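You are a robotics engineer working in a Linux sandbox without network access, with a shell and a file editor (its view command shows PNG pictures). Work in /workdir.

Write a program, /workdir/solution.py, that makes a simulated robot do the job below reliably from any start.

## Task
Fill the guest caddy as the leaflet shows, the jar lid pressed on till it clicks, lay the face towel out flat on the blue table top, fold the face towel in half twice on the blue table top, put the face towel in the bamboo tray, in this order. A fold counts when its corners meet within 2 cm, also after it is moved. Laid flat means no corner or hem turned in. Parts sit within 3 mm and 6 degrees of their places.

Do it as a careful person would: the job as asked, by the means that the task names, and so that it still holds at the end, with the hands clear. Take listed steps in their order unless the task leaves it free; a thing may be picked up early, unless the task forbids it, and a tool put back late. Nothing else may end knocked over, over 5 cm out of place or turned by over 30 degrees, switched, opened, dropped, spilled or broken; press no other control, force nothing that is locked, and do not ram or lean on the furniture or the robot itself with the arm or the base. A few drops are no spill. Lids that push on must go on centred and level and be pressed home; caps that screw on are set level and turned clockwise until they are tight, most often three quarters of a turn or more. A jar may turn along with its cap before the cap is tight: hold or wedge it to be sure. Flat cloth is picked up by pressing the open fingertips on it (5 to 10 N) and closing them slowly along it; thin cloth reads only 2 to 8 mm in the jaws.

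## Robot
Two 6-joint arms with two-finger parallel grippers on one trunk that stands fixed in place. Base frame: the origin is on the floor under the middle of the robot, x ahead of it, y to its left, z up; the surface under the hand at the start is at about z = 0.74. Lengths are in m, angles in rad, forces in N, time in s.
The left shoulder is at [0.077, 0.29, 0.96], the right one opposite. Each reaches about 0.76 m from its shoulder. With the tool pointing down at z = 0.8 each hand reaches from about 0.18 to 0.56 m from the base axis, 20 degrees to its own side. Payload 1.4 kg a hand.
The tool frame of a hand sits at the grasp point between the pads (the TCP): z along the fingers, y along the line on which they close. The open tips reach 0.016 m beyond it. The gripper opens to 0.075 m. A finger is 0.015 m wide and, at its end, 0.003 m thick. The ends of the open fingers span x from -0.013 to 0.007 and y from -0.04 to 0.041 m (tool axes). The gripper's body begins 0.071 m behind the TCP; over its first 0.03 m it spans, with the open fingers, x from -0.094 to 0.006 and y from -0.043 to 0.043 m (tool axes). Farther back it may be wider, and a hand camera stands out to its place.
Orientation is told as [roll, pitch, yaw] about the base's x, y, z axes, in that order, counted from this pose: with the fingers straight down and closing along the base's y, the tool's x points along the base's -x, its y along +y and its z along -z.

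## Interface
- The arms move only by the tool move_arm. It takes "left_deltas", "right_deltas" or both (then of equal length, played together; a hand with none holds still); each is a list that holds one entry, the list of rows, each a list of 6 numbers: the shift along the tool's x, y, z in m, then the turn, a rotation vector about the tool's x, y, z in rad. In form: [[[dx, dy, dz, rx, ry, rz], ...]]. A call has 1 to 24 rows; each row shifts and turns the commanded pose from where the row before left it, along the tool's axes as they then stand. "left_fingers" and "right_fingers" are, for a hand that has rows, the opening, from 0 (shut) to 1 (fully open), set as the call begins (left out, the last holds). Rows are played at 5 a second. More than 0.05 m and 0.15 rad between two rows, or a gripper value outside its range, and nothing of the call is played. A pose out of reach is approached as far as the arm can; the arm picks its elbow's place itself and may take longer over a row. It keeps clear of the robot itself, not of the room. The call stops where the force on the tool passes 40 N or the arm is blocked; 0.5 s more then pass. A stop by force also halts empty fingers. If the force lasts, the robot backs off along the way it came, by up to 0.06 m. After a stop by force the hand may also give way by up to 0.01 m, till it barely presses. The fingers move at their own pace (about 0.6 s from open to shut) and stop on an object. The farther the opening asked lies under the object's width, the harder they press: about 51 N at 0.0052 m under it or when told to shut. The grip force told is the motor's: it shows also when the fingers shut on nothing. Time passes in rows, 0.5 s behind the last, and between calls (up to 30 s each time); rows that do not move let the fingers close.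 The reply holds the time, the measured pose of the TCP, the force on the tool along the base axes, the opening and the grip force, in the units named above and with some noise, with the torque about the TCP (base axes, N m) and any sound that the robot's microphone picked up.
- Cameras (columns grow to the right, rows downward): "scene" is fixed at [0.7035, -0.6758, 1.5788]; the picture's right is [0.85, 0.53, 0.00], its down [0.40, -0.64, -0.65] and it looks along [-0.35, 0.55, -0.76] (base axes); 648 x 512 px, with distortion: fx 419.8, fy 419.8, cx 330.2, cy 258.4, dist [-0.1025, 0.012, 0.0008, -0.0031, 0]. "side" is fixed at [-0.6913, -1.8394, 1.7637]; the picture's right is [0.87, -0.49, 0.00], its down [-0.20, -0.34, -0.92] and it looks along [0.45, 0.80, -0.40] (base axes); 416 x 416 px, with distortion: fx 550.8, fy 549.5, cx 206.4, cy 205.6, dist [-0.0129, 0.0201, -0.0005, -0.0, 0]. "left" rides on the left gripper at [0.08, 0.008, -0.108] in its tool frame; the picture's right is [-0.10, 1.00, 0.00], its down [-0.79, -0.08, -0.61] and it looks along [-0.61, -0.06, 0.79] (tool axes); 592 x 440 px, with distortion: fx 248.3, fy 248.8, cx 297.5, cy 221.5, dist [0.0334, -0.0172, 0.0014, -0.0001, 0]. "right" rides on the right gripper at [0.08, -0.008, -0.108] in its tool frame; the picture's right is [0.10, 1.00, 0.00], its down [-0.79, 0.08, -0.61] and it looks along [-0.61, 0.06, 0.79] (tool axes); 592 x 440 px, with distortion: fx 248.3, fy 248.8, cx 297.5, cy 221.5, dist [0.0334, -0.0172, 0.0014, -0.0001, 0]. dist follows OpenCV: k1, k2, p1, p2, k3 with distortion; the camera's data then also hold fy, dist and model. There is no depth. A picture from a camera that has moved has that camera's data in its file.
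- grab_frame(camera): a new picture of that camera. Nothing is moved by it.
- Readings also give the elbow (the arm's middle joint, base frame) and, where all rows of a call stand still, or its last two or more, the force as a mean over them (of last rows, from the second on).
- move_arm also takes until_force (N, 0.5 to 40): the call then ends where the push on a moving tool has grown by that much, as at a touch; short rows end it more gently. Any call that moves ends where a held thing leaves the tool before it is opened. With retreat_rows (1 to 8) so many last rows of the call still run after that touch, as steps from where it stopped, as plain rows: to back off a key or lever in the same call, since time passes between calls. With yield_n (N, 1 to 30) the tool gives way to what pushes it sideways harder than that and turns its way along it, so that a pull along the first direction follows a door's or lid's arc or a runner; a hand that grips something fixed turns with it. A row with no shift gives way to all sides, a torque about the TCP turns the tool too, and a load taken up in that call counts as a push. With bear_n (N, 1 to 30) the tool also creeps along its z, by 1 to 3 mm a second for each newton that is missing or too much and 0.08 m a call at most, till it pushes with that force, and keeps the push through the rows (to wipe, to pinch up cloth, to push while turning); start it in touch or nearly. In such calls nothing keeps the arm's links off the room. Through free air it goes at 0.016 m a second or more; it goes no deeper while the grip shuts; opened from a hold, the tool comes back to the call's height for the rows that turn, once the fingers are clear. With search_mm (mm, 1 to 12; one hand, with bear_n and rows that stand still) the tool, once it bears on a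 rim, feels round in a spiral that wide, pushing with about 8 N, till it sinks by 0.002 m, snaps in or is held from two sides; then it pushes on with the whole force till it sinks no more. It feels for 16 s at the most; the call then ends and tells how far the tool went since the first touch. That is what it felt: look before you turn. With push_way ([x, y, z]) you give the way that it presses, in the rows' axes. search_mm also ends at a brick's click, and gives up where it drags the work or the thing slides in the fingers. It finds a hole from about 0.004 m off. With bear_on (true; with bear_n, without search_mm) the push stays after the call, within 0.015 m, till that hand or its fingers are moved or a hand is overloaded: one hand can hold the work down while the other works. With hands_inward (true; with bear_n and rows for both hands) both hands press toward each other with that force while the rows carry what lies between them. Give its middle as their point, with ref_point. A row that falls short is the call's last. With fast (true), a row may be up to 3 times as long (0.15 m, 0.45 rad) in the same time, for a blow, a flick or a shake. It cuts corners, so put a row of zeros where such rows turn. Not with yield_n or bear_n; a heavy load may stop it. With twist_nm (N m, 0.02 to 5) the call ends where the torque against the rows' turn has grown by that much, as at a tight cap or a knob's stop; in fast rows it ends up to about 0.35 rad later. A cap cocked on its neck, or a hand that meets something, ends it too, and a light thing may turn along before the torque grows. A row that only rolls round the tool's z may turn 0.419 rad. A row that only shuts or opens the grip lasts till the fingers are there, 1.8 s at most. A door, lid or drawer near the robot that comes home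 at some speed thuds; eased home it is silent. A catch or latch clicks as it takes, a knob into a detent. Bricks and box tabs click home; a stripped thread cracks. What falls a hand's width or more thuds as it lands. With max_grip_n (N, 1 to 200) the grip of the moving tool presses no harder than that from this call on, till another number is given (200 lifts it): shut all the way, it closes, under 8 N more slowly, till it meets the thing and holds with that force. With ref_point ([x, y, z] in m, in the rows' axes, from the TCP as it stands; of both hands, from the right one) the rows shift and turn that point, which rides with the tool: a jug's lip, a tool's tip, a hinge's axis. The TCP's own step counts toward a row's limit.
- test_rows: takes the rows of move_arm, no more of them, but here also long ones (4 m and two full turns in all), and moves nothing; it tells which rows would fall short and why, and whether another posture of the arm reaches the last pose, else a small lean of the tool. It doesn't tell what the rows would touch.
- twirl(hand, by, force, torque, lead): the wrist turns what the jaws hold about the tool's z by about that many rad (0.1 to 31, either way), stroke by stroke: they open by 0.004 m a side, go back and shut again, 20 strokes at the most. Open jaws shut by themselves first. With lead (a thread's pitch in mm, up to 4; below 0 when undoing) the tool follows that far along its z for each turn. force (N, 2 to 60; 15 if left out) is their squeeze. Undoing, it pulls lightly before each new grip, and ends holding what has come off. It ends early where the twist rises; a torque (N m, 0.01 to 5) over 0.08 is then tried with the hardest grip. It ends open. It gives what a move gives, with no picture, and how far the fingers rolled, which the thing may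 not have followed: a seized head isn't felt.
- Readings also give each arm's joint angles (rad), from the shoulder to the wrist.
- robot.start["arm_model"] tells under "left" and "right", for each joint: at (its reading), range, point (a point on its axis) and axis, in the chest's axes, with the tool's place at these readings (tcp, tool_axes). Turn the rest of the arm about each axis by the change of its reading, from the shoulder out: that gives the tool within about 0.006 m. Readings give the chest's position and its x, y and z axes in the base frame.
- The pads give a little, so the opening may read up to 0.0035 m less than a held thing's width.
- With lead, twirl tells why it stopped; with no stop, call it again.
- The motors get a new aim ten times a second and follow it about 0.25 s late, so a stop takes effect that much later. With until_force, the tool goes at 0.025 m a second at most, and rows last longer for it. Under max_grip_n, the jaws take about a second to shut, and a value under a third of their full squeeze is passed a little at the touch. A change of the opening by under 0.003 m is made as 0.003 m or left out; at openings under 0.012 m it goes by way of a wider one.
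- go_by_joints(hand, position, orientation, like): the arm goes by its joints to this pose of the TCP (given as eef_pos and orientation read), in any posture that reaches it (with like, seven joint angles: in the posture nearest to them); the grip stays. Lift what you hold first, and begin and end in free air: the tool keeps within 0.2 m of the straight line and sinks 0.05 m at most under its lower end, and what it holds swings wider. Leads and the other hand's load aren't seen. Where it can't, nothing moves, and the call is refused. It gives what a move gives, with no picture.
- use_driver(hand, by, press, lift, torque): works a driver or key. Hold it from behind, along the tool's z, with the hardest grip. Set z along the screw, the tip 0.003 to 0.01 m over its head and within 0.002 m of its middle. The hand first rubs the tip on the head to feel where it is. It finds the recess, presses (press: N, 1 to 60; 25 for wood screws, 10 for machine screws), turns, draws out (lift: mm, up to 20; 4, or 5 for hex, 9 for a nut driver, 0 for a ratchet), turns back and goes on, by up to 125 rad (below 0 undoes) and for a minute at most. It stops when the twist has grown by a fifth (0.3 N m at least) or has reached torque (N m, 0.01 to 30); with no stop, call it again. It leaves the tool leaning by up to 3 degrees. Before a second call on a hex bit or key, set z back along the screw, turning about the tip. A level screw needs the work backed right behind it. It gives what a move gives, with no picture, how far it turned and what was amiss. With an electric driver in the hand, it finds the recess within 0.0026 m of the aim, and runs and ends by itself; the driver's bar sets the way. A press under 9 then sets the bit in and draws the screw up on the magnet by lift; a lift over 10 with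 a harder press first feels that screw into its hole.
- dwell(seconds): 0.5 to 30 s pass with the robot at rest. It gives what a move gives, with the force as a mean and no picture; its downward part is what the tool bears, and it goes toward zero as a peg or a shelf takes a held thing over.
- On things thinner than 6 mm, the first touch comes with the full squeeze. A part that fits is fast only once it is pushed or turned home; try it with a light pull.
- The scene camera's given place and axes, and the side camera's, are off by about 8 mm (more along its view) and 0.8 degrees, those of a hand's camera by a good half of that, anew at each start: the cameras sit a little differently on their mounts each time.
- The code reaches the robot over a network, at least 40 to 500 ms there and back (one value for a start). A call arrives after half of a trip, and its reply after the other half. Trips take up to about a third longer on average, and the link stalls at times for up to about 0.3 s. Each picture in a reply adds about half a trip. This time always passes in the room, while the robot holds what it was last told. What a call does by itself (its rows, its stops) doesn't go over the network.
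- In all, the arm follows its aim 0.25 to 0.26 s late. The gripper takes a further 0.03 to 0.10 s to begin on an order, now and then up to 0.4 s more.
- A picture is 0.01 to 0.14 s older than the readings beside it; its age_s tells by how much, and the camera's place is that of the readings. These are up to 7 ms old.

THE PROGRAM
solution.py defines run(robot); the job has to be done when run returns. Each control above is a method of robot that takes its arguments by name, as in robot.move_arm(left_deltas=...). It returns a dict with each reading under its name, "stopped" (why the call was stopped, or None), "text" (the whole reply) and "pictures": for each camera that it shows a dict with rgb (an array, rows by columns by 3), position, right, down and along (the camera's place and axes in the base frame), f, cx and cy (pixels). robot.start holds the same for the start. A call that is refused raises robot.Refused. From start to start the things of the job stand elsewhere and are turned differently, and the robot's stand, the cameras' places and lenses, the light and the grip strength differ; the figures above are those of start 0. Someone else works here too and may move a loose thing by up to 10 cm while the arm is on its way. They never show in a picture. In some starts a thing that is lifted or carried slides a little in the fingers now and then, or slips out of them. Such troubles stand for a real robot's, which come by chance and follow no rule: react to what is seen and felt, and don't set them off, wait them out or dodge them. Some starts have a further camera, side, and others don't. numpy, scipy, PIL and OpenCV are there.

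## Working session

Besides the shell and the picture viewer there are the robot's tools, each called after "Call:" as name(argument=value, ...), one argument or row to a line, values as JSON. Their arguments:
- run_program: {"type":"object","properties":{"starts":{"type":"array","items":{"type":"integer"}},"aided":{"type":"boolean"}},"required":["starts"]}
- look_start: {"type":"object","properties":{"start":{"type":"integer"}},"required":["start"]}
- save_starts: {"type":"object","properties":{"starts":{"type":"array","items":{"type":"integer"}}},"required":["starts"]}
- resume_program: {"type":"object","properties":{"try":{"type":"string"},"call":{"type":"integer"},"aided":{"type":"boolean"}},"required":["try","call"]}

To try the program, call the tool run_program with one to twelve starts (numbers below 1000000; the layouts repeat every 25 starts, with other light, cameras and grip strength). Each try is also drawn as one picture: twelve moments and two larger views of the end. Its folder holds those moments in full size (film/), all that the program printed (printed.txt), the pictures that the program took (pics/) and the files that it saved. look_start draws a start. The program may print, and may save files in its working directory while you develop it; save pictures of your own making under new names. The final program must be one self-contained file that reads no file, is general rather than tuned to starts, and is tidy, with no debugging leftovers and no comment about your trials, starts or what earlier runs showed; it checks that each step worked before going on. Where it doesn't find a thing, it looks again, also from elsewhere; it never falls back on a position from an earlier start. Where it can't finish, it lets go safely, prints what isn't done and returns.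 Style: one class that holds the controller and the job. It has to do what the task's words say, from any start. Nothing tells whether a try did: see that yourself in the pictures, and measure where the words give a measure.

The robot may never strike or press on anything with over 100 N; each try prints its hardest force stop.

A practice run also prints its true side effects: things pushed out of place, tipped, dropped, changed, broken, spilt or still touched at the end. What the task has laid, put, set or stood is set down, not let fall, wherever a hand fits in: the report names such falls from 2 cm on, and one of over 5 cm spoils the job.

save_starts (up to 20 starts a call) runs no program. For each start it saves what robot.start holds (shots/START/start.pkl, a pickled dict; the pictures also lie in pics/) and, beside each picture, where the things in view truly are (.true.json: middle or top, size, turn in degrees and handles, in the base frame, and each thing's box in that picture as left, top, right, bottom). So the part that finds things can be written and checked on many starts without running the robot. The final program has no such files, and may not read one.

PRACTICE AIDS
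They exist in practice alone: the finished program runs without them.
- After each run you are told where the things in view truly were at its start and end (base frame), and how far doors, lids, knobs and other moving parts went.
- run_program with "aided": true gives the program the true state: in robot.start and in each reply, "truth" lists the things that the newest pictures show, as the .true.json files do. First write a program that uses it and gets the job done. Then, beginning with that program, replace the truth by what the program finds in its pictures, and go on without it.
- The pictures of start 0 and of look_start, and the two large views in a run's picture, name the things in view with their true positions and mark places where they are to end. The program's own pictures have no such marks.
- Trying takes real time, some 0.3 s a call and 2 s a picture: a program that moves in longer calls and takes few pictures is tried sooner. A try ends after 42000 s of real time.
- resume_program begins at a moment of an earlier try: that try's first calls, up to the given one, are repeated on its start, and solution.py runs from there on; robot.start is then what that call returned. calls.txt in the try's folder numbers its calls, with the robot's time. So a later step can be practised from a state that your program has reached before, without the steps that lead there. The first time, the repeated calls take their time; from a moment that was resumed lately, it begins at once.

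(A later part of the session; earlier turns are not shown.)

```bash
cd /workdir/dev; cat seq.sh; ./seq.sh 055 | cut -c1-900
```

```text
#!/bin/bash
# seq.sh RUN: one line per start with the steps and how open the towel lay after each
for d in /workdir/runs/${1}_start*; do echo -n "${d##*start}: "; grep -E '^\[[0-9]+ [0-9]+\] ([a-z0-9]+\.end|END|TROUBLE [a-z0-9]+ )' $d/log.txt | grep -v 'TROUBLE in' | sed -E 's/^\[([0-9]+) [0-9]+\] (f2|tray)\.end .*wide ([0-9]+).*/\2@\1(w\3)/; s/^\[([0-9]+) [0-9]+\] f1\.end .*near \[([0-9, ]+)\].*/f1@\1(\2)/; s/^\[([0-9]+) [0-9]+\] ([a-z0-9]+)\.end .*open ([0-9.]+) .*/\2@\1(\3)/; s/^\[[0-9 ]+\] TROUBLE.*/!/; s/^\[[0-9 ]+\] END.*wide ([0-9]+).*/END(w\1)/; s/, /,/g' | tr '\n' ' '; echo; done
153: down@158(0.53) tug@159(0.53) lay@190(0.95) lay@220(0.99) f1@246(15,5,5,15) f2@268(w29) down@290(0.4) tug@291(0.4) lay@316(0.63) lay@346(0.66) lay@376(0.7) down@402(0.68) tug@403(0.68) lay@433(0.7) lay@461(0.71) lay@489(0.71) down@516(0.39) tug@517(0.39) lay@542(0.61) END(w290) 
155: ! tug@209(0.33) down@212(0.33) ! tug@252(0.37) down@255(0.37) lay@288(0.96) lay@314(1.0) f1@341(9,10,10,9) f2@361(w218) down@382(0.34) tug@383(0.34) lay@409(0.96) lay@435(1.0) f1@462(13,17,17,13) down@485(0.38) tug@486(0.38) lay@512(0.54) lay@546(0.98) END(w414) 
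167: down@166(0.45) tug@167(0.45) down@195(0.39) tug@196(0.39) down@219(0.48) tug@220(0.48) lay@241(0.42) lay@270(0.44) lay@295(0.44) down@321(0.44) tug@322(0.44) lay@350(0.56) lay@376(0.6) lay@403(0.52) down@429(0.35) tug@430(0.35) down@453(0.42) tug@454(0.42) lay@476(0.48) down@499(0.46) tug@500(0.46) END(w277) 
169: down@200(0.35) tug@201(0.35) down@221(0.47) tug@222(0.47) lay@245(0.82) lay@275(0.87) lay@301(1.0) f1@325(9,17,17,9) f2@349(w31) down@385(0.38) tug@386(0.38) lay@411(0.58) lay@441(1.0) f1@465(7,12,12,7) down@489(0.35) tug@490(0.35) lay@515(0.69) END(w392) 
170: down@159(0.43) tug@160(0.43) lay@190(1.0) f1@216(9,12,12,9) f2@238(w21) even@258(0.25) down@280(0.29) tug@281(0.29) down@301(0.56) tug@302(0.56) down@323(0.45) tug@324(0.45) down@344(0.46) tug@345(0.46) lay@370(0.66) down@394(0.51) tug@395(0.51) lay@416(0.92) lay@445(0.98) f1@473(6,7,7,6) f2@495(w29) down@515(0.36) tug@516(0.36) lay@548(0.38) END(w273) 
172: down@206(0.5) tug@207(0.5) lay@229(0.99) lay@275(1.0) f1@302(11,11,11,11) f2@324(w20) ! even@335(0.26) down@338(0.26) even@358(0.26) down@380(0.55) tug@381(0.55) lay@407(0.59) lay@433(0.58) lay@459(0.58) lay@484(1.0) f1@511(4,11,11,4) END(w298) 
240: ! lay@25(0.35) down@28(0.35) lay@53(1.0) lay@77(1.0) f1@105(8,13,13,8) ! f2@120(w302) down@123(0.52) f2@140(w26) ! tug@156(0.28) down@159(0.28) down@184(0.29) tug@185(0.29) down@212(0.29) tug@213(0.29) down@241(0.45) tug@242(0.45) lay@273(0.7) lay@302(0.61) lay@327(0.6) down@351(0.59) tug@352(0.59) lay@378(0.63) lay@408(0.6) down@434(0.58) tug@435(0.58) lay@462(0.62) lay@495(0.53) down@520(0.41) tug@521(0.41) 
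251: lay@38(0.58) lay@65(1.0) f1@91(6,8,8,6) f2@111(w31) down@140(0.47) tug@141(0.47) down@161(0.29) tug@162(0.29) lay@194(0.55) down@220(0.34) tug@221(0.34) lay@246(0.49) down@271(0.32) tug@272(0.32) lay@297(0.29) lay@328(0.99) f1@355(5,8,8,5) f2@376(w19) ! even@389(0.28) down@392(0.28) ! even@415(0.27) down@418(0.27) ! even@431(0.28) down@434(0.28) down@458(0.44) tug@459(0.44) lay@488(0.94) down@511(0.47) tug@512(0.47) ! tug@522(0.47) down@525(0.47) 
256: down@31(0.47) tug@32(0.47) lay@57(0.98) lay@86(1.0) f1@113(24,21,21,24) down@136(0.37) tug@137(0.37) down@169(0.28) tug@170(0.28) down@197(0.34) tug@198(0.34) ! lay@211(0.34) down@214(0.34) ! lay@224(0.34) down@227(0.34) ! lay@240(0.34) down@243(0.34) ! lay@256(0.34) down@259(0.34) down@282(0.25) tug@283(0.25) down@309(0.39) tug@310(0.39) lay@335(0.99) lay@366(0.99) lay@392(1.0) f1@417(9,5,5,9) 
265: lay@38(0.95) lay@64(0.96) lay@90(0.99) lay@117(0.99) ! f1@139(273,253,253,273) down@142(0.94) lay@165(0.99) f1@193(21,17,17,21) down@218(0.55) tug@219(0.55) ! lay@261(0.51) down@264(0.55) ! lay@303(0.51) down@306(0.54) down@329(0.48) tug@330(0.48) lay@354(0.83) lay@379(0.89) lay@406(0.92) ! lay@432(0.9) down@435(0.92) lay@464(0.92) down@489(0.91) tug@490(0.91) lay@515(0.92) 
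276: lay@44(0.59) lay@69(0.59) down@91(0.62) tug@92(0.62) lay@125(0.97) lay@151(1.0) f1@177(6,11,11,6) f2@199(w25) even@221(0.24) down@248(0.45) tug@249(0.45) lay@273(0.67) lay@303(0.99) f1@329(7,5,5,7) f2@347(w21) ! even@358(0.27) down@361(0.27) ! even@374(0.27) down@377(0.27) even@395(0.26) ! even@410(0.27) down@413(0.27) down@433(0.31) tug@434(0.31) ! tug@473(0.3) down@476(0.3) down@499(0.43) tug@500(0.43) 
281: down@33(0.49) tug@34(0.49) lay@61(0.98) lay@90(0.99) ! f1@113(272,253,253,272) down@116(0.94) lay@137(0.99) f1@162(17,8,8,17) f2@184(w31) ! even@198(0.27) down@201(0.27) ! even@213(0.28) down@216(0.28) even@236(0.27) even@262(0.25) ! tray@277(w26) down@280(0.26) ! tray@294(w29) down@297(0.27) down@317(0.22) tug@318(0.22) down@343(0.47) tug@344(0.47) lay@371(0.57) lay@397(0.99) f1@424(16,19,19,16) down@445(0.34) tug@446(0.34) lay@473(0.84) lay@499(1.0) 
```

```bash
cd /workdir/dev; cat > t_ch.py <<'E'
# chain f1 -> f2 -> even -> tray: corners against the lowest right one, in (ahead,left)
import re,glob,ast,sys,numpy as np
N=np.linalg.norm
for d in sorted(sum((glob.glob('/workdir/runs/%s_start*'%r) for r in sys.argv[1:]),[])):
    s=d.split('start')[-1]; o=None; c=None; on=False
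    for l in open(d+'/log.txt'):
        m=re.match(r'\[(\d+) \d+\] (\S+) (\[\[.*?\]\]) open (\S+) .*wide (\d+) \[(.*?)\] (.*)',l)
        if 'STEP f1' in l:
            k=np.argsort(np.arctan2(*(c-c.mean(0))[:,1::-1].T)); o=np.roll(k,-np.argmin(c[k,:2]@[1,-1]))
        if 'STEP f2' in l:
            BL,BR,TR,TL=c[o]; u=(BL+TL-BR-TR)[:2]; u/=N(u); a=np.array([u[1],-u[0]]); on=True
            f=lambda v:'%4d,%4d'%(v[:2]@a,v[:2]@u)
            print(s,l.split()[0],'half: TR-BR',f(TR-BR),'TL-BL',f(TL-BL),'z',c[o,2]-743)
        if 'STEP tug' in l or 'LAY' in l: on=False
        if m: c=np.array(ast.literal_eval(m[3]),float)
        if not on: continue
        if 'VARIANT' in l: print('     ',l.split('VARIANT')[1].strip().replace("'",''))
        if 'BITE' in l or 'TROUBLE in' in l: print('     ',l.strip()[:100])
        if 'see_towel' in l: print('         ',re.sub(r'\[\[.*?\]\]|seen.*area \S+|hems.*','',l.strip())[:140])
        if m and m[2] not in('look','down.end','END') and not re.match(r'(even|tray)\.c3',m[2]):
            BL,BR,TR,TL=c[o]; t=ast.literal_eval(m[7])
            print('   %-9s w%3s j %s | TR %s TL %s BL %s z %s'%(m[2],m[5],m[6].split(',')[1],f(TR-BR),f(TL-BR),f(BL-BR),' '.join('%3d'%(p[2]-743) for p in (BR,TR,TL,BL))),'| tip',f(np.array(t[-1])-BR) if t else '')
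E
python t_ch.py 055 | cut -c1-170 | head -150
```

```text
153 [250 half: TR-BR    4,  -1 TL-BL   14,   5 z [0. 0. 5. 6.]
   f2.s1     w266 j  4.4 | TR    4,   3 TL   -7, 265 BL   -6, 263 z   0   4  41  20 | tip  -23, 259
      [260 445] BITE [29, -41] pitch 0.6 corner [460, 144]
   f2.c2     w122 j  4.4 | TR    4,   3 TL   -9, 114 BL  -11, 121 z   0   4 134 115 | tip 
   f2.c3     w 21 j  4.1 | TR    4,   3 TL   -6, -13 BL   -7,   0 z   0   4  42  31 | tip  -25,   5
   f2.end    w 29 j  24.2 | TR    5,   3 TL    0, -25 BL   -3,  -5 z   0   4   0  20 | tip 
          [274 466] see_towel neat [3]   sides [127, 142, 158, 155] missing [10, 4, 10, 12] misfit 8 rag [11, 24, 19] 
155 [345 half: TR-BR    8,   5 TL-BL    6,   6 z [0. 0. 0. 7.]
   f2.s1     w268 j  3.3 | TR    8,   6 TL   -7, 262 BL  -11, 268 z   0   0  24   0 | tip  -27, 252
      [353 608] BITE [25, -49] pitch 0.45 corner [489, 87]
   f2.c2     w274 j  3.3 | TR    8,   6 TL  -10, 107 BL   -4, 274 z   0   0 122   6 | tip 
   f2.c3     w204 j  3.3 | TR    8,   5 TL   -3, -15 BL   34, 184 z   0   0  34   1 | tip  -32,  -2
   f2.end    w218 j  24.1 | TR    8,   5 TL    0, -30 BL   33, 185 z   0   0   0   0 | tip 
          [367 632] see_towel neat []   sides [115, 139, 260, 191] missing [2, 2, 11, 28] misfit 12 rag [6, 25, 48] 
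169 [332 half: TR-BR    5,   6 TL-BL  -13,   9 z [ 0.  1. 12.  6.]
   f2.s1     w283 j  6.8 | TR    6,  11 TL  -14, 270 BL   -6, 283 z   1  11  24   0 | tip  -44, 263
      [341 627] BITE [31, -53] pitch 0.0 corner [450, -54]
   f2.c2     w140 j  4.0 | TR    6,  11 TL  -12, 125 BL    4, 139 z   1  11 123 105 | tip 
   f2.c3     w 23 j  4.0 | TR    7,  10 TL   -5,  -1 BL   10,  15 z   0   8  37  19 | tip  -39,  11
   f2.end    w 31 j  24.1 | TR    7,   9 TL    1, -17 BL   14,  11 z   0   9   4  14 | tip 
          [355 647] see_towel neat [3]   sides [132, 145, 172, 159] missing [6, 3, 13, 11] misfit 9 rag [9, 39, 17] 
170 [220 half: TR-BR    9,   7 TL-BL    8,   2 z [0. 4. 1. 5.]
   f2.s1     w278 j  4.4 | TR    8,   7 TL    2, 269 BL   -9, 278 z   3   1  21   0 | tip  -35, 258
      [230 390] BITE [29, -44] pitch 0.45 corner [461, 84]
   f2.c2     w154 j  3.7 | TR    9,   7 TL    9, 128 BL  -15, 152 z   3   1 118 105 | tip 
   f2.c3     w 32 j  3.7 | TR   10,   6 TL   15,   5 BL   -8,  27 z   3   2  26  35 | tip  -27,  12
   f2.end    w 21 j  23.7 | TR    9,   7 TL   16,   0 BL   10,  17 z   2   1   9  22 | tip 
          [241 405] see_towel neat [2, 3]   sides [146, 152, 154, 145] missing [6, 2, 2, 5] misfit 4 rag [8, 6, 9] 
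      move {shares: (0.0,), opening: 0.066, roll: 0.34}
   even.s1   w 20 j  8.9 | TR   11,  -6 TL    9, -13 BL   19,   2 z  10  10  15  40 | tip  -26,  11
      [249 417] BITE [47, 54] pitch 0.0 corner [511, -218]
   even.c2   w 22 j  8.9 | TR   12,  -4 TL   10,  -9 BL   19,   9 z 165 165 172 192 | tip 
   even.c4   w 20 j  8.5 | TR   11,  -1 TL   12,  -7 BL   19,  -5 z  21  16  21  49 | tip  -26,  13
   even.end  w 18 j  29.6 | TR    9,   3 TL   10, -11 BL   18,   1 z   0   1   1  21 | tip 
          [264 440] see_towel neat []   sides [146, 118, 156, 155] missing [10, 4, 11, 7] misfit 8 rag [14, 21, 11] 
170 [477 half: TR-BR    6,  -1 TL-BL    4,  -3 z [ 0.  0.  5. 18.]
   f2.s1     w275 j  4.1 | TR    7,   0 TL   -5, 274 BL   -2, 269 z   0   5   9   0 | tip  -30, 258
      [487 887] BITE [27, -44] pitch 0.45 corner [459, 91]
   f2.c2     w141 j  3.7 | TR    7,   0 TL   -5, 133 BL  -20, 139 z   0   5 108 113 | tip 
   f2.c3     w 25 j  3.7 | TR    7,   0 TL   -7,  16 BL  -13,  13 z   0   5  32  31 | tip  -28,   1
   f2.end    w 29 j  23.7 | TR    7,   1 TL   10, -27 BL   -7,  -5 z   0   4  12  31 | tip 
          [501 912] see_towel neat []   sides [126, 158, 177, 147] missing [3, 1, 14, 6] misfit 18 rag [4, 18, 10] 
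172 [309 half: TR-BR    8,   7 TL-BL    6,   8 z [0. 2. 3. 6.]
   f2.s1     w284 j  5.9 | TR    7,   8 TL   -5, 283 BL  -15, 281 z   1   3  23   7 | tip  -41, 275
      [316 586] BITE [29, -53] pitch 0.15 corner [491, -23]
   f2.c2     w137 j  4.0 | TR    7,   8 TL    0, 132 BL   -7, 136 z   1   3 122 113 | tip 
   f2.c3     w 17 j  4.0 | TR    8,   6 TL    7,   4 BL    0,  17 z   2   3  31  33 | tip  -37,  18
   f2.end    w 20 j  24.0 | TR    8,   7 TL    8,  -4 BL    6,  15 z   0   3   9  22 | tip 
          [327 605] see_towel neat [2, 3]   sides [146, 150, 155, 148] missing [7, 3, 2, 8] misfit 5 rag [5, 4, 12] 
      move {shares: (0.0,), opening: 0.066, roll: 0.34}
   even.end  w 20 j  29.7 | TR    9,   7 TL    7,  -5 BL   12,  14 z   0   3   5  24 | tip 
          [341 629] see_towel neat [2, 3]   sides [144, 146, 153, 146] missing [7, 3, 4, 6] misfit 5 rag [7, 11, 11] 
      move {shares: (0.0,), opening: 0.066, roll: 0.34}
   even.s1   w 16 j  10.6 | TR   12,   4 TL    9,   0 BL   15,   5 z  13  19  16  38 | tip  -30,  13
      [349 643] BITE [52, 54] pitch 0.0 corner [462, -341]
   even.c2   w 18 j  8.8 | TR   12,   5 TL    8,   0 BL   16,   8 z 162 165 163 184 | tip 
   even.c4   w 18 j  8.8 | TR   14,   7 TL   10,   4 BL   18,   0 z  21  23  20  45 | tip  -28,  16
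   even.end  w 23 j  29.7 | TR    7,   2 TL    3, -19 BL   11,  -4 z   1   4   0  24 | tip 
          [364 673] see_towel neat [3]   sides [139, 127, 155, 146] missing [6, 1, 9, 2] misfit 6 rag [5, 20, 7] 
240 [109 half: TR-BR   10,   7 TL-BL    7,   3 z [0. 0. 0. 6.]
   f2.end    w302 j  29.7 | TR    9,   8 TL    4, 301 BL    0, 297 z   0   0   7   1 | tip 
          [126 236] see_towel neat [1]   sides [305, 151, 301, 143] missing [1, 3, 9, 3] misfit 6 rag [7, 14, 6] 
      f2 {shares: (0.0,), deeper: 0.01, pushed: 0.018}
240 [126 half: TR-BR    9,   8 TL-BL    5,   4 z [1. 0. 0. 7.]
   f2.s1     w277 j  4.1 | TR    9,   8 TL   -4, 259 BL  -11, 276 z   0   0  33   2 | tip  -26, 251
      [132 244] BITE [31, -42] pitch 0.6 corner [457, 148]
   f2.c2     w154 j  4.0 | TR    9,   8 TL   -1, 115 BL  -10, 153 z   0   0 131 108 | tip 
   f2.c3     w 36 j  4.0 | TR   10,   8 TL    6,  -4 BL   -5,  29 z   0   2  30  44 | tip  -19,  14
   f2.end    w 26 j  23.9 | TR    9,   9 TL   11, -12 BL    7,  13 z   0   0   0  16 | tip 
          [146 264] see_towel neat [3]   sides [128, 148, 175, 158] missing [10, 1, 14, 9] misfit 11 rag [3, 29, 14] 
251 [95 half: TR-BR    6,   3 TL-BL    5,   1 z [0. 0. 4. 6.]
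   f2.s1     w273 j  5.0 | TR    6,   3 TL   -1, 263 BL   -9, 272 z   0   4  18   7 | tip  -39, 252
      [103 200] BITE [41, -48] pitch 0.15 corner [462, -20]
   f2.c2     w153 j  4.6 | TR    6,   2 TL    0, 130 BL  -13, 152 z   0   4 117 106 | tip 
   f2.c3     w 29 j  4.3 | TR    6,   3 TL    9,   9 BL   -9,  26 z   0   5  30  42 | tip  -34,  12
   f2.end    w 31 j  24.1 | TR    6,   3 TL   13, -26 BL    1,   2 z   0   4  13  18 | tip 
          [124 235] see_towel neat [3]   sides [125, 159, 175, 151] missing [9, 0, 4, 8] misfit 10 rag [4, 16, 13] 
251 [359 half: TR-BR    4,  -2 TL-BL    7,  -2 z [ 1.  0.  6. 11.]
   f2.s1     w272 j  4.6 | TR    4,  -2 TL    2, 270 BL   -7, 266 z   0   6  21   8 | tip  -37, 254
      [368 702] BITE [35, -47] pitch 0.15 corner [459, -20]
   f2.c2     w146 j  4.3 | TR    3,  -2 TL    5, 125 BL   -2, 144 z   0   6 123 110 | tip 
   f2.c3     w 24 j  4.3 | TR    3,  -3 TL   12,   0 BL    2,  20 z   0   6  30  36 | tip  -33,  17
   f2.end    w 19 j  24.1 | TR    3,  -3 TL   12,  -8 BL    5,   8 z   0   5   8  18 | tip 
          [379 717] see_towel neat [2, 3]   sides [142, 149, 154, 149] missing [5, 0, 2, 7] misfit 5 rag [6, 6, 12] 
      move {shares: (0.0,), opening: 0.058, roll: 0.42}
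   even.end  w 17 j  30.0 | TR    4,  -2 TL   10, -13 BL    5,   1 z   0   5   5  21 | tip 
          [405 754] see_towel neat [2, 3]   sides [143, 152, 155, 148] missing [5, 2, 3, 9] misfit 6 rag [7, 8, 15] 
      move {shares: (0.7, 0.42, 0.0), opening: 0.058, roll: 0.42}
   even.end  w 16 j  30.0 | TR    4,  -1 TL    8, -13 BL    3,   0 z   0   5   5  21 | tip 
          [421 780] see_towel neat [2, 3]   sides [143, 153, 157, 148] missing [5, 1, 4, 8] misfit 5 rag [5, 8, 13] 
      move {shares: (0.0,), opening: 0.066, roll: 0.34}
   even.end  w 33 j  30.0 | TR    7,  -2 TL   11, -31 BL    3, -21 z   0   4  23  30 | tip 
          [440 810] see_towel neat []   sides [149, 153, 169, 152] missing [7, 12, 1, 6] misfit 11 rag [27, 26, 12] 
276 [181 half: TR-BR    7,   8 TL-BL    3,   4 z [0. 0. 0. 6.]
   f2.s1     w279 j  4.0 | TR    8,   9 TL   -2, 273 BL  -15, 278 z   0   0  23   0 | tip  -43, 260
      [191 388] BITE [38, -53] pitch 0.15 corner [462, -21]
   f2.c2     w137 j  4.0 | TR    8,   9 TL    1, 131 BL   -7, 136 z   0   0 123 112 | tip 
   f2.c3     w 24 j  4.0 | TR    8,   9 TL    8,  14 BL    0,  23 z   0   1  30  26 | tip  -39,  28
   f2.end    w 25 j  23.8 | TR    8,   8 TL    8,   3 BL   10,  22 z   0   1  10  21 | tip 
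          [202 405] see_towel neat [2, 3]   sides [149, 153, 153, 149] missing [6, 2, 7, 4] misfit 5 rag [5, 16, 8] 
      move {shares: (0.7, 0.42, 0.0), opening: 0.058, roll: 0.42}
   even.s1   w 21 j  8.6 | TR   10,   0 TL   16,   4 BL   18,   8 z  15  10  29  33 | tip  -27,  19
      [212 422] BITE [38, 51] pitch 0.0 corner [464, -323]
   even.c2   w 23 j  8.4 | TR   11,  -2 TL   17,   7 BL   18,  13 z 175 175 188 192 | tip 
   even.c4   w 18 j  8.6 | TR   10,   0 TL   16,   0 BL   17,   2 z  18  16  33  40 | tip  -28,  17
   even.end  w 26 j  29.6 | TR   10,   5 TL   14,  -1 BL   22,  13 z   1   1  14  17 | tip 
          [227 451] see_towel neat [3]   sides [131, 134, 153, 149] missing [9, 2, 9, 9] misfit 8 rag [13, 20, 14] 
          [234 470] see_towel neat [3]   sides [132, 133, 153, 150] missing [9, 2, 8, 9] misfit 8 rag [15, 21, 13] 
276 [333 half: TR-BR    5,   4 TL-BL    4,   2 z [0. 4. 8. 5.]
   f2.s1     w275 j  4.2 | TR    4,   5 TL   -8, 254 BL  -18, 273 z   4   8  21   7 | tip  -46, 252
      [339 682] BITE [44, -53] pitch 0.15 corner [459, -25]
   f2.c2     w152 j  4.0 | TR    4,   4 TL   -6, 126 BL  -19, 150 z   4   8 118 117 | tip 
   f2.c3     w 37 j  3.8 | TR    4,   4 TL   -2,   9 BL  -20,  30 z   4   9  28  41 | tip  -42,  22
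   f2.end    w 21 j  23.8 | TR    4,   4 TL    0,   0 BL   -5,  19 z   3   8  13  31 | tip 
          [350 698] see_towel neat [2, 3]   sides [144, 145, 152, 146] missing [6, 5, 5, 5] misfit 4 rag [9, 10, 8] 
      move {shares: (0.0,), opening: 0.058, roll: 0.42}
   even.end  w 11 j  30.2 | TR    5,   1 TL    1,  -4 BL    0,   5 z   2   9   9  26 | tip 
          [364 723] see_towel neat [2, 3]   sides [143, 145, 156, 150] missing [5, 3, 6, 7] misfit 4 rag [5, 11, 10] 
      move {shares: (0.0,), opening: 0.058, roll: 0.42}
   even.end  w 13 j  29.8 | TR    5,   1 TL    0,  -9 BL    1,   0 z   5  11  14  27 | tip 
          [380 745] see_towel neat [2, 3]   sides [144, 144, 150, 145] missing [4, 4, 3, 8] misfit 5 rag [9, 11, 12] 
      move {shares: (0.0,), opening: 0.058, roll: 0.42}
   even.s1   w  9 j  8.8 | TR    5,   5 TL    1,   2 BL    4,   8 z   5  12  13  41 | tip  -27,  33
      [386 756] BITE [36, 57] pitch 0.0 corner [425, -338]
   even.c2   w 23 j  6.0 | TR   10,  17 TL    6,  14 BL    8,  21 z 173 171 177 206 | tip 
   even.c4   w 14 j  6.0 | TR    1,   8 TL   -2,   4 BL   -6,  -3 z   1  13  16  46 | tip  -35,  30
   even.end  w 18 j  30.0 | TR   -1,   3 TL  -11, -10 BL   -7, -11 z   2  10   3  25 | tip 
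          [398 775] see_towel neat [2, 3]   sides [146, 139, 160, 150] missing [6, 2, 7, 7] misfit 5 rag [5, 12, 11] 
      move {shares: (0.7, 0.42, 0.0), opening: 0.058, roll: 0.42}
   even.end  w 17 j  30.2 | TR   -2,   0 TL  -10, -13 BL   -7, -15 z   0   8   1  20 | tip 
          [419 819] see_towel neat [2, 3]   sides [142, 140, 156, 150] missing [4, 2, 6, 5] misfit 4 rag [6, 10, 7] 
281 [166 half: TR-BR    5,   5 TL-BL   16,   4 z [0. 0. 1. 0.]
   f2.s1     w268 j  3.5 | TR    5,   4 TL   -8, 263 BL   -6, 268 z   0   1  40  14 | tip  -25, 255
      [176 374] BITE [28, -37] pitch 0.45 corner [454, 134]
   f2.c2     w133 j  3.5 | TR    5,   4 TL   -8, 113 BL   -9, 132 z   0   1 133 107 | tip 
   f2.c3     w 29 j  3.5 | TR    5,   5 TL   -2,  -9 BL   -7,  18 z   0   2  44  35 | tip  -22,   7
   f2.end    w 31 j  24.5 | TR    5,   5 TL    8, -23 BL    2,   6 z   0   2   0  20 | tip 
          [187 389] see_towel neat [2, 3]   sides [134, 159, 173, 152] missing [11, 2, 10, 10] misfit 8 rag [6, 16, 15] 
      move {shares: (0.7, 0.42, 0.0), opening: 0.066, roll: 0.34}
   even.end  w 11 j  30.2 | TR    2,   4 TL    1,  -6 BL   -1,   1 z   0   5   3  29 | tip 
          [204 418] see_towel neat [2, 3]   sides [137, 157, 157, 156] missing [11, 3, 2, 9] misfit 8 rag [7, 11, 16] 
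      move {shares: (0.7, 0.42, 0.0), opening: 0.058, roll: 0.42}
   even.end  w 32 j  30.2 | TR    4,   3 TL    1, -27 BL   -3,  -6 z   0   4   0  25 | tip 
          [219 442] see_towel neat [2, 3]   sides [133, 157, 175, 157] missing [12, 1, 11, 9] misfit 8 rag [6, 16, 15] 
      move {shares: (0.0,), opening: 0.058, roll: 0.42}
   even.s1   w 13 j  9.2 | TR    4,   2 TL    4,  -2 BL   -5,   5 z   0   3   7  33 | tip  -33,  18
      [227 453] BITE [37, 53] pitch 0.0 corner [546, -194]
   even.c2   w108 j  6.3 | TR    4,   1 TL   20,  98 BL    7, 107 z   0   4 177 201 | tip 
   even.c4   w 31 j  6.0 | TR    5,   2 TL    3,  30 BL   -8,  29 z   0   4  18  43 | tip  -34,  48
   even.end  w 28 j  30.0 | TR    6,   3 TL    3,  25 BL   -9,  26 z   0   4  11  35 | tip 
```

```bash
cd /workdir/dev; cat > t_js.py <<'E'
# jaws after each scoop
import re,glob,sys,pickle,numpy as np
for d in sorted(sum((glob.glob('/workdir/runs/%s_start*'%r) for r in sys.argv[1:]),[])):
    D=None; var=''
    for l in open(d+'/log.txt'):
        if 'VARIANT' in l: var=l.split('VARIANT')[1].strip().replace("'",''); a=int(l[1:].split()[0])
        if var and ('BITE' in l or re.search(r'TROUBLE (f2|even|tray)',l)):
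            D=D or pickle.load(open(d+'/log.pkl','rb')); b=int(l[1:].split()[0])
            js=[(i+1,round(r['right_opening']*1e3,1),r['stopped'] and 'STOP') for i,(n,kw,r) in list(enumerate(D['calls']))[a:b] if kw.get('max_grip_n')]
            print(d[-3:],var,js[-1:], 'OK' if 'BITE' in l else 'miss'); var=''
E
python t_js.py 055; python t_ch.py 055 | cut -c1-170 | tail -n +151; cat t_full.py t_looks.py
```

```text
153 f2 {shares: (0.7, 0.42, 0.0), deeper: 0.01, pushed: 0.026} [(259, 4.4, None)] OK
155 f2 {shares: (0.0,), deeper: 0.002, pushed: 0.026} [(352, 3.3, None)] OK
169 f2 {shares: (0.7, 0.42, 0.0), deeper: 0.002, pushed: 0.026} [(340, 6.8, None)] OK
170 f2 {shares: (0.7, 0.42, 0.0), deeper: 0.01, pushed: 0.026} [(229, 4.4, None)] OK
170 move {shares: (0.0,), opening: 0.066, roll: 0.34} [(248, 8.9, None)] OK
170 f2 {shares: (0.7, 0.42, 0.0), deeper: 0.002, pushed: 0.026} [(486, 4.1, None)] OK
172 f2 {shares: (0.0,), deeper: 0.002, pushed: 0.026} [(315, 5.9, None)] OK
172 move {shares: (0.0,), opening: 0.066, roll: 0.34} [(332, 13.9, None)] miss
172 move {shares: (0.0,), opening: 0.066, roll: 0.34} [(348, 10.6, None)] OK
240 f2 {shares: (0.7, 0.42, 0.0), deeper: 0.01, pushed: 0.018} [(117, 18.7, 'STOP')] miss
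240 f2 {shares: (0.0,), deeper: 0.01, pushed: 0.018} [(131, 4.1, None)] OK
251 f2 {shares: (0.0,), deeper: 0.01, pushed: 0.026} [(102, 5.0, None)] OK
251 f2 {shares: (0.7, 0.42, 0.0), deeper: 0.01, pushed: 0.018} [(367, 4.6, None)] OK
251 move {shares: (0.0,), opening: 0.058, roll: 0.42} [(386, 11.6, None)] miss
251 move {shares: (0.7, 0.42, 0.0), opening: 0.058, roll: 0.42} [(412, 24.1, 'STOP')] miss
251 move {shares: (0.0,), opening: 0.066, roll: 0.34} [(428, 21.8, None)] miss
276 f2 {shares: (0.7, 0.42, 0.0), deeper: 0.01, pushed: 0.018} [(190, 4.0, None)] OK
276 move {shares: (0.7, 0.42, 0.0), opening: 0.058, roll: 0.42} [(211, 8.6, None)] OK
276 f2 {shares: (0.0,), deeper: 0.01, pushed: 0.026} [(338, 4.2, None)] OK
276 move {shares: (0.0,), opening: 0.058, roll: 0.42} [(355, 13.2, None)] miss
276 move {shares: (0.0,), opening: 0.058, roll: 0.42} [(371, 14.0, None)] miss
276 move {shares: (0.0,), opening: 0.058, roll: 0.42} [(385, 8.8, None)] OK
276 move {shares: (0.7, 0.42, 0.0), opening: 0.058, roll: 0.42} [(407, 6.2, None)] miss
281 f2 {shares: (0.7, 0.42, 0.0), deeper: 0.002, pushed: 0.026} [(175, 3.5, None)] OK
281 move {shares: (0.7, 0.42, 0.0), opening: 0.066, roll: 0.34} [(195, 6.3, None)] miss
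281 move {shares: (0.7, 0.42, 0.0), opening: 0.058, roll: 0.42} [(210, 23.2, 'STOP')] miss
281 move {shares: (0.0,), opening: 0.058, roll: 0.42} [(226, 9.2, None)] OK
281 move {shares: (0.7, 0.42, 0.0), opening: 0.058, roll: 0.42} [(252, 10.7, None)] OK
281 move {shares: (0.0,), opening: 0.066, roll: 0.34} [(274, 14.3, None)] miss
281 move {shares: (0.0,), opening: 0.066, roll: 0.34} [(291, 15.0, None)] miss
          [242 476] see_towel neat [2, 3]   sides [155, 149, 145, 153] missing [10, 4, 4, 2] misfit 7 rag [9, 16, 7] 
      move {shares: (0.7, 0.42, 0.0), opening: 0.058, roll: 0.42}
   even.s1   w 25 j  10.7 | TR    6,  -9 TL    8,   7 BL   -6,  11 z  -1  14  10  32 | tip  -22,  25
      [253 495] BITE [32, 51] pitch 0.0 corner [542, -163]
   even.c2   w 27 j  10.0 | TR    4,  -4 TL    6,  11 BL  -11,  17 z 174 187 178 198 | tip 
   even.c4   w 21 j  10.0 | TR   10,  -9 TL   13,   9 BL   -4,   4 z   4  19  19  41 | tip  -16,  22
   even.end  w 22 j  30.0 | TR    5,  -9 TL    4,   9 BL  -12,   4 z   0   2  11  36 | tip 
          [265 513] see_towel neat [2, 3]   sides [150, 133, 148, 151] missing [14, 8, 1, 2] misfit 9 rag [17, 10, 7] 
      move {shares: (0.0,), opening: 0.066, roll: 0.34}
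   tray.end  w 26 j  29.5 | TR    0, -10 TL   -6,   3 BL  -16,   9 z   0   7  12  39 | tip 
          [283 539] see_towel neat [2]   sides [157, 144, 146, 148] missing [11, 6, 0, 3] misfit 7 rag [19, 5, 7] 
      move {shares: (0.0,), opening: 0.066, roll: 0.34}
   tray.end  w 29 j  29.7 | TR    3,  -7 TL  -24, -10 BL  -20,   8 z   0   4   4  27 | tip 
          [303 572] see_towel neat [3]   sides [147, 141, 158, 149] missing [9, 6, 10, 4] misfit 8 rag [16, 21, 7] 
from lib import *
cols=int(sys.argv[1]); ims=[]; S=float(os.environ.get('S',.8))
for a in sys.argv[2:]:
    r,*ks=a.split(':'); D=run_log(r.replace('_','_start'))
    for k in ks:
        p=[(i+1,list(c[2]['pictures'].values())[0]) for i,c in enumerate(D['calls'][:int(k)]) if c[2].get('pictures') and c[1].get('camera') in HANDS][-1]
        ims.append(cv2.putText(cv2.resize(bgr(p[1])[::-1,::-1],None,fx=S,fy=S),r+':%d'%p[0],(5,20),0,.7,(0,0,255),2))
while len(ims)%cols: ims.append(ims[0]*0)
cv2.imwrite('/workdir/view/a.png',np.vstack([np.hstack(ims[i:i+cols]) for i in range(0,len(ims),cols)]))
# t_looks.py cols RUN:from:to ... : the towel as each see_towel saw it
from lib import *
import re
ims=[]; cols=int(sys.argv[1]); Z=float(os.environ.get('S',.7))
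for arg in sys.argv[2:]:
    r,lo,hi=arg.split(':'); r=r.replace('_','_start'); L=open(f'/workdir/runs/{r}/log.txt').read().split('\n'); D=run_log(r); S=states(r); a=0
    for l in L:
        m=re.match(r'\[(\d+) \d+\] (\S+)',l)
        if not m: continue
        if m[2].endswith('.end') or m[2] in('find','check_seated'): a=int(m[1])
        if m[2]=='see_towel':
            b=int(m[1]); views=[]
            if int(lo)<=b<=int(hi):
                for k in sorted(S):
                    if a<k<=b:
                        J=job_at(D,S,k); n=k
                        while n+1<=b and n+1 not in S and D['calls'][n][1].get('camera')==D['calls'][k-1][1].get('camera'): n+=1
                        h=D['calls'][k-1][1]['camera']; J.robot.r=min((D['calls'][j-1][2] for j in range(k,n+1)),key=lambda rr:glare(make_view(rr['pictures'][h]))); views.append(J.look(h))
                cl=cloth_outline(views); o=draw_cloth(views,cl,towel_truth(J.robot.r))[:440,:440]
                ims.append(cv2.putText(cv2.resize(o,None,fx=Z,fy=Z),'%s@%d'%(arg.split(':')[0],b),(5,15),0,.5,(0,0,255),2))
            a=b
while len(ims)%cols: ims.append(ims[0]*0)
cv2.imwrite('/workdir/view/a.png',np.vstack([np.hstack(ims[i:i+cols]) for i in range(0,len(ims),cols)]))
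```

```bash
cd /workdir/dev; S=1.25 python t_full.py 2 055_172:327:331 055_276:202:208
```

```text
(no output)
```

View /workdir/view/a.png

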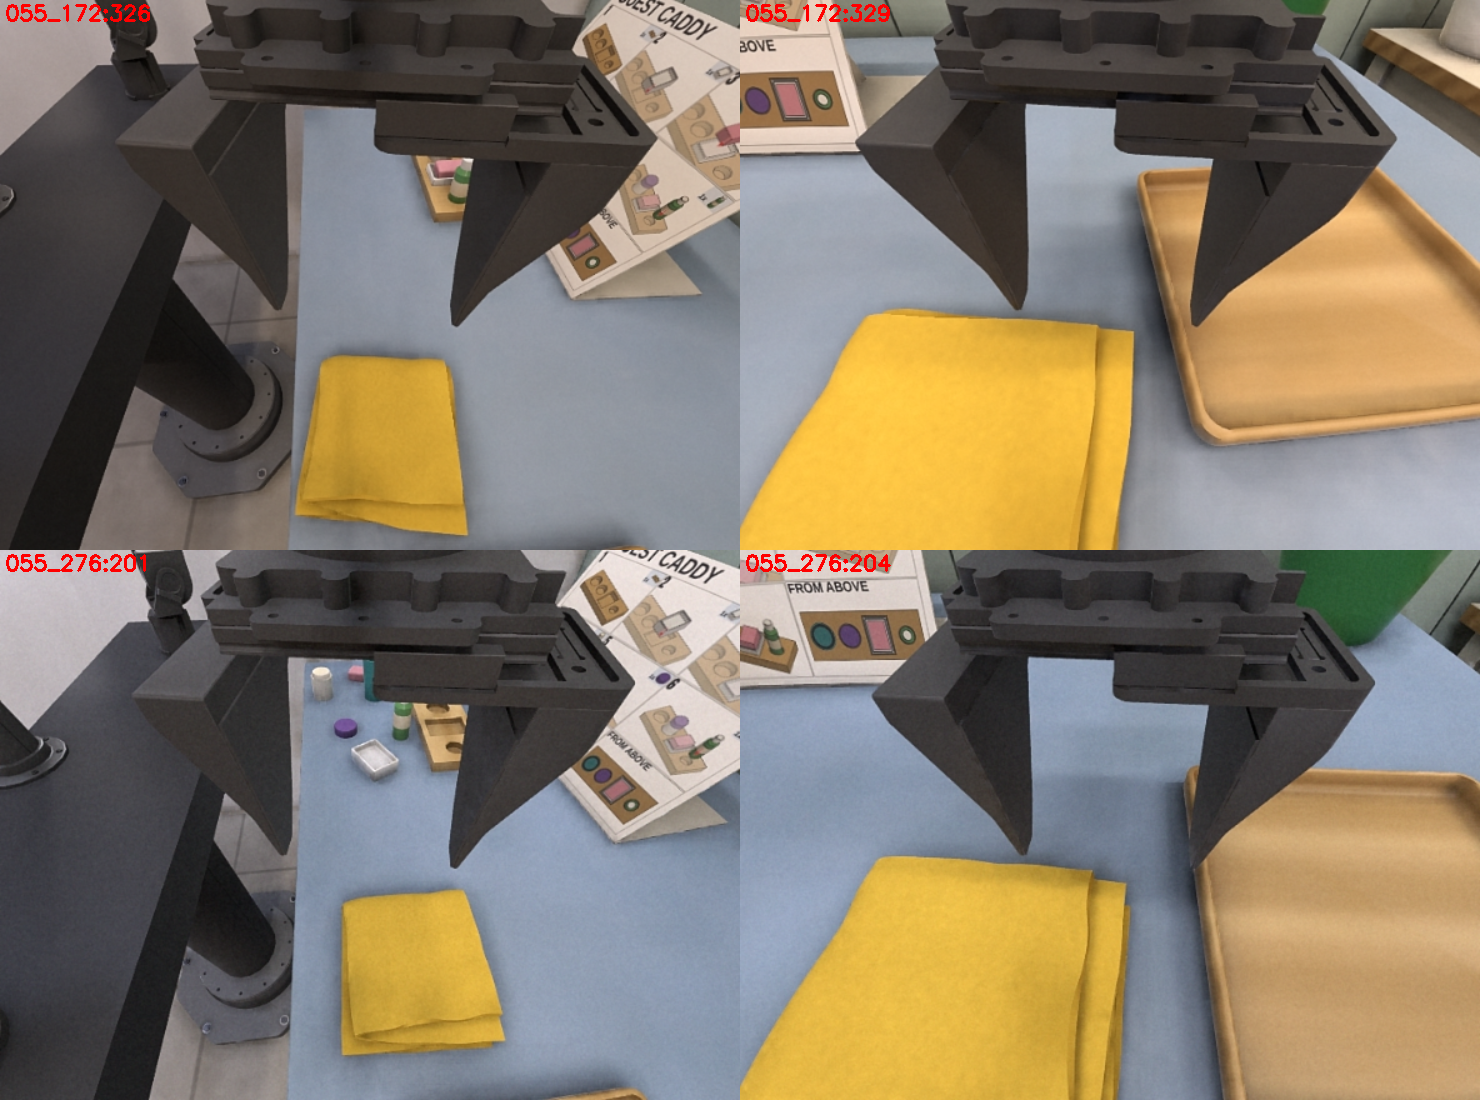

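```bash
cd /workdir/dev; S=.68 python t_looks.py 6 055_153:274:545 055_240:146:500; python -c "
import cv2;print(cv2.imread('/workdir/view/a.png').shape)"
```

```text
(1196, 1794, 3)
```

View /workdir/view/a.png

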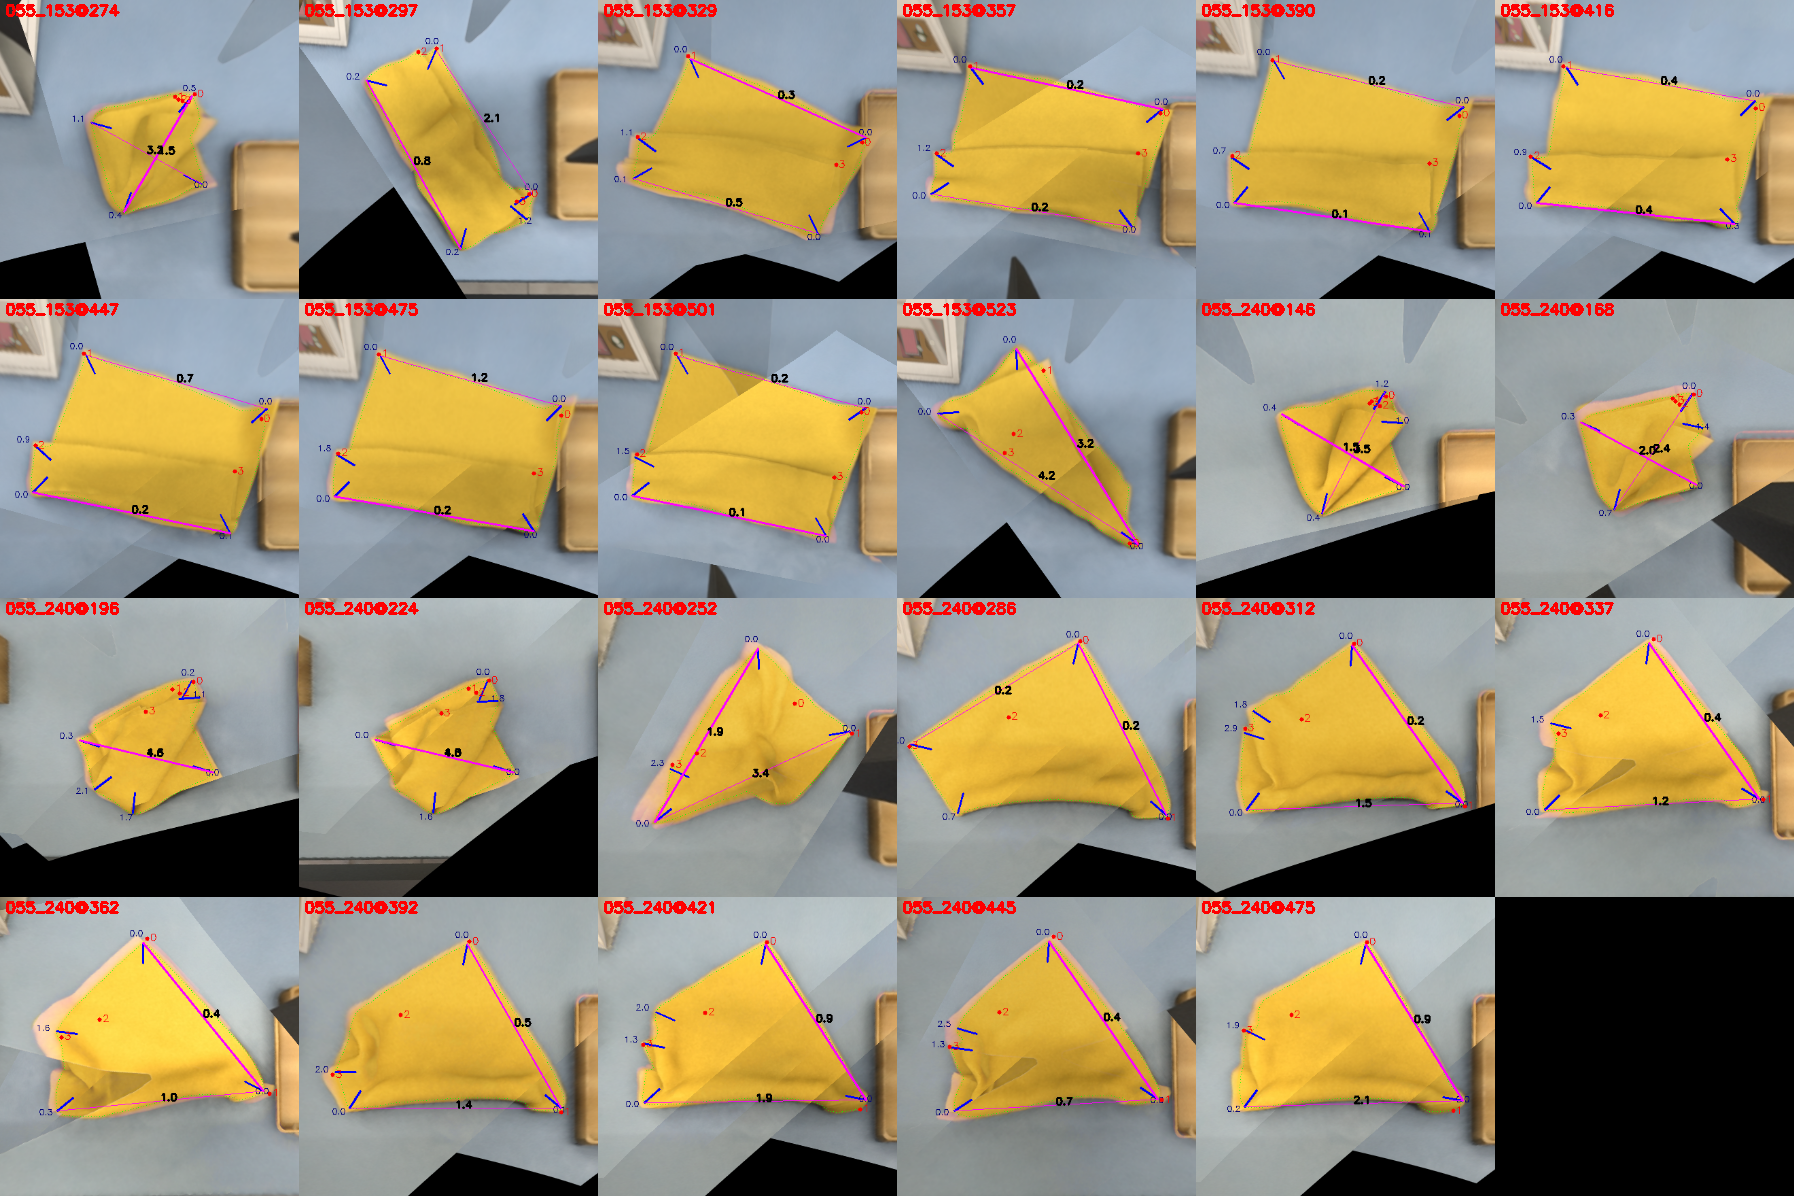

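```bash
cd /workdir/dev; cat t_lay2.py; cat > t_pj.py <<'E'
# corner pinches: jaws against how many true corners came up with the hand
import re,glob,ast,sys,numpy as np,collections
N=np.linalg.norm; J=collections.defaultdict(list)
for d in sorted(sum((glob.glob('/workdir/runs/%s_start*'%r) for r in sys.argv[1:]),[])):
    c0=None
    for l in open(d+'/log.txt'):
        m=re.match(r'\[(\d+) \d+\] (\S+) (\[\[.*?\]\]) open (\S+) .*wide (\d+) (\[.*?\]) (.*)',l)
        if not m: continue
        c=np.array(ast.literal_eval(m[3]),float)
        if m[2] in('lay.p1','tug.p1'):
            tips=ast.literal_eval(m[7]); js=[j for j in ast.literal_eval(m[6]) if j<20]
            if len(tips)!=len(js): continue
            for t,j in zip(tips,js):
                n=int((N(c0[:,:2]-t[:2],axis=1)<38).sum()); J[n].append(j)
        c0=c
for n in sorted(J): print(n,len(J[n]),np.histogram(J[n],[0,2,2.5,3,3.5,4,4.5,5,5.5,6,7,8,20])[0])
print([0,2,2.5,3,3.5,4,4.5,5,5.5,6,7,8,20])
E
python t_pj.py 052 053 054 055
```

```text
# outcome of lays whose two hands held true corners of one hem, by twist and side of the towel
import re,glob,ast,sys,numpy as np
N=np.linalg.norm; rows=[]
for d in sorted(sum((glob.glob('/workdir/runs/%s_start*'%r) for r in sys.argv[1:]),[])):
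    s=d.split('/')[-1].replace('start','')[1:]; P=None; c0=None
    for l in open(d+'/log.txt'):
        if '] LAY' in l: P=ast.literal_eval(l.split('LAY',1)[1].strip()); call=l[1:].split()[0]; p=None; before=o
        m=re.match(r'\[(\d+) \d+\] (\S+) (\[\[.*?\]\]) open (\S+) .*wide (\d+) \[(.*?)\] (.*)',l)
        if not m: continue
        c=np.array(ast.literal_eval(m[3]),float); o=float(m[4])
        if m[2]=='lay.p1':
            tips=np.array(ast.literal_eval(m[7]),float)
            if len(tips)==2:
                d2=N(tips[:,None,:2]-c[:,:2],axis=-1); p=d2.argmin(1); dist=d2.min(1); j=m[6]
        if m[2]=='lay.end' and P and p is not None and (p[0]-p[1])%2 and dist.max()<45:
            far=[(p[0]+(p[0]-p[1]))%4,(p[1]+(p[1]-p[0]))%4]; u=(c[p[0]]-c[p[1]])[:2]; yaw=np.arctan2(-u[0],u[1])
            rows.append('%.2f from %.2f %s@%s lay%d put %5.2f %5.2f take %5.2f %5.2f pitch %.2f %.2f d %2d %2d j%s len %d %d hem %d yaw %5.2f x %d %d z %s'%(o,before,s,call,int(s[3:])%25,P['left'][2][0],P['right'][2][0],P['left'][1][0],P['right'][1][0],P['left'][2][1],P['right'][2][1],*dist,j,N((c[p[0]]-c[far[0]])[:2]),N((c[p[1]]-c[far[1]])[:2]),N(u),yaw,c[p[0],0],c[p[1],0],(c[[*p,*far],2]-743).astype(int).tolist()))
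print('\n'.join(sorted(rows)))
0 148 [ 0  2  9  3 12 51 29 10 13 11  4  4]
1 410 [  1  27 101  55 101  85  15   7   7   6   2   3]
2 56 [ 0  4 17  7 10  6  5  2  2  2  0  1]
3 11 [0 0 1 0 0 5 2 1 0 2 0 0]
4 15 [0 1 2 1 1 2 1 2 1 2 1 1]
[0, 2, 2.5, 3, 3.5, 4, 4.5, 5, 5.5, 6, 7, 8, 20]
```

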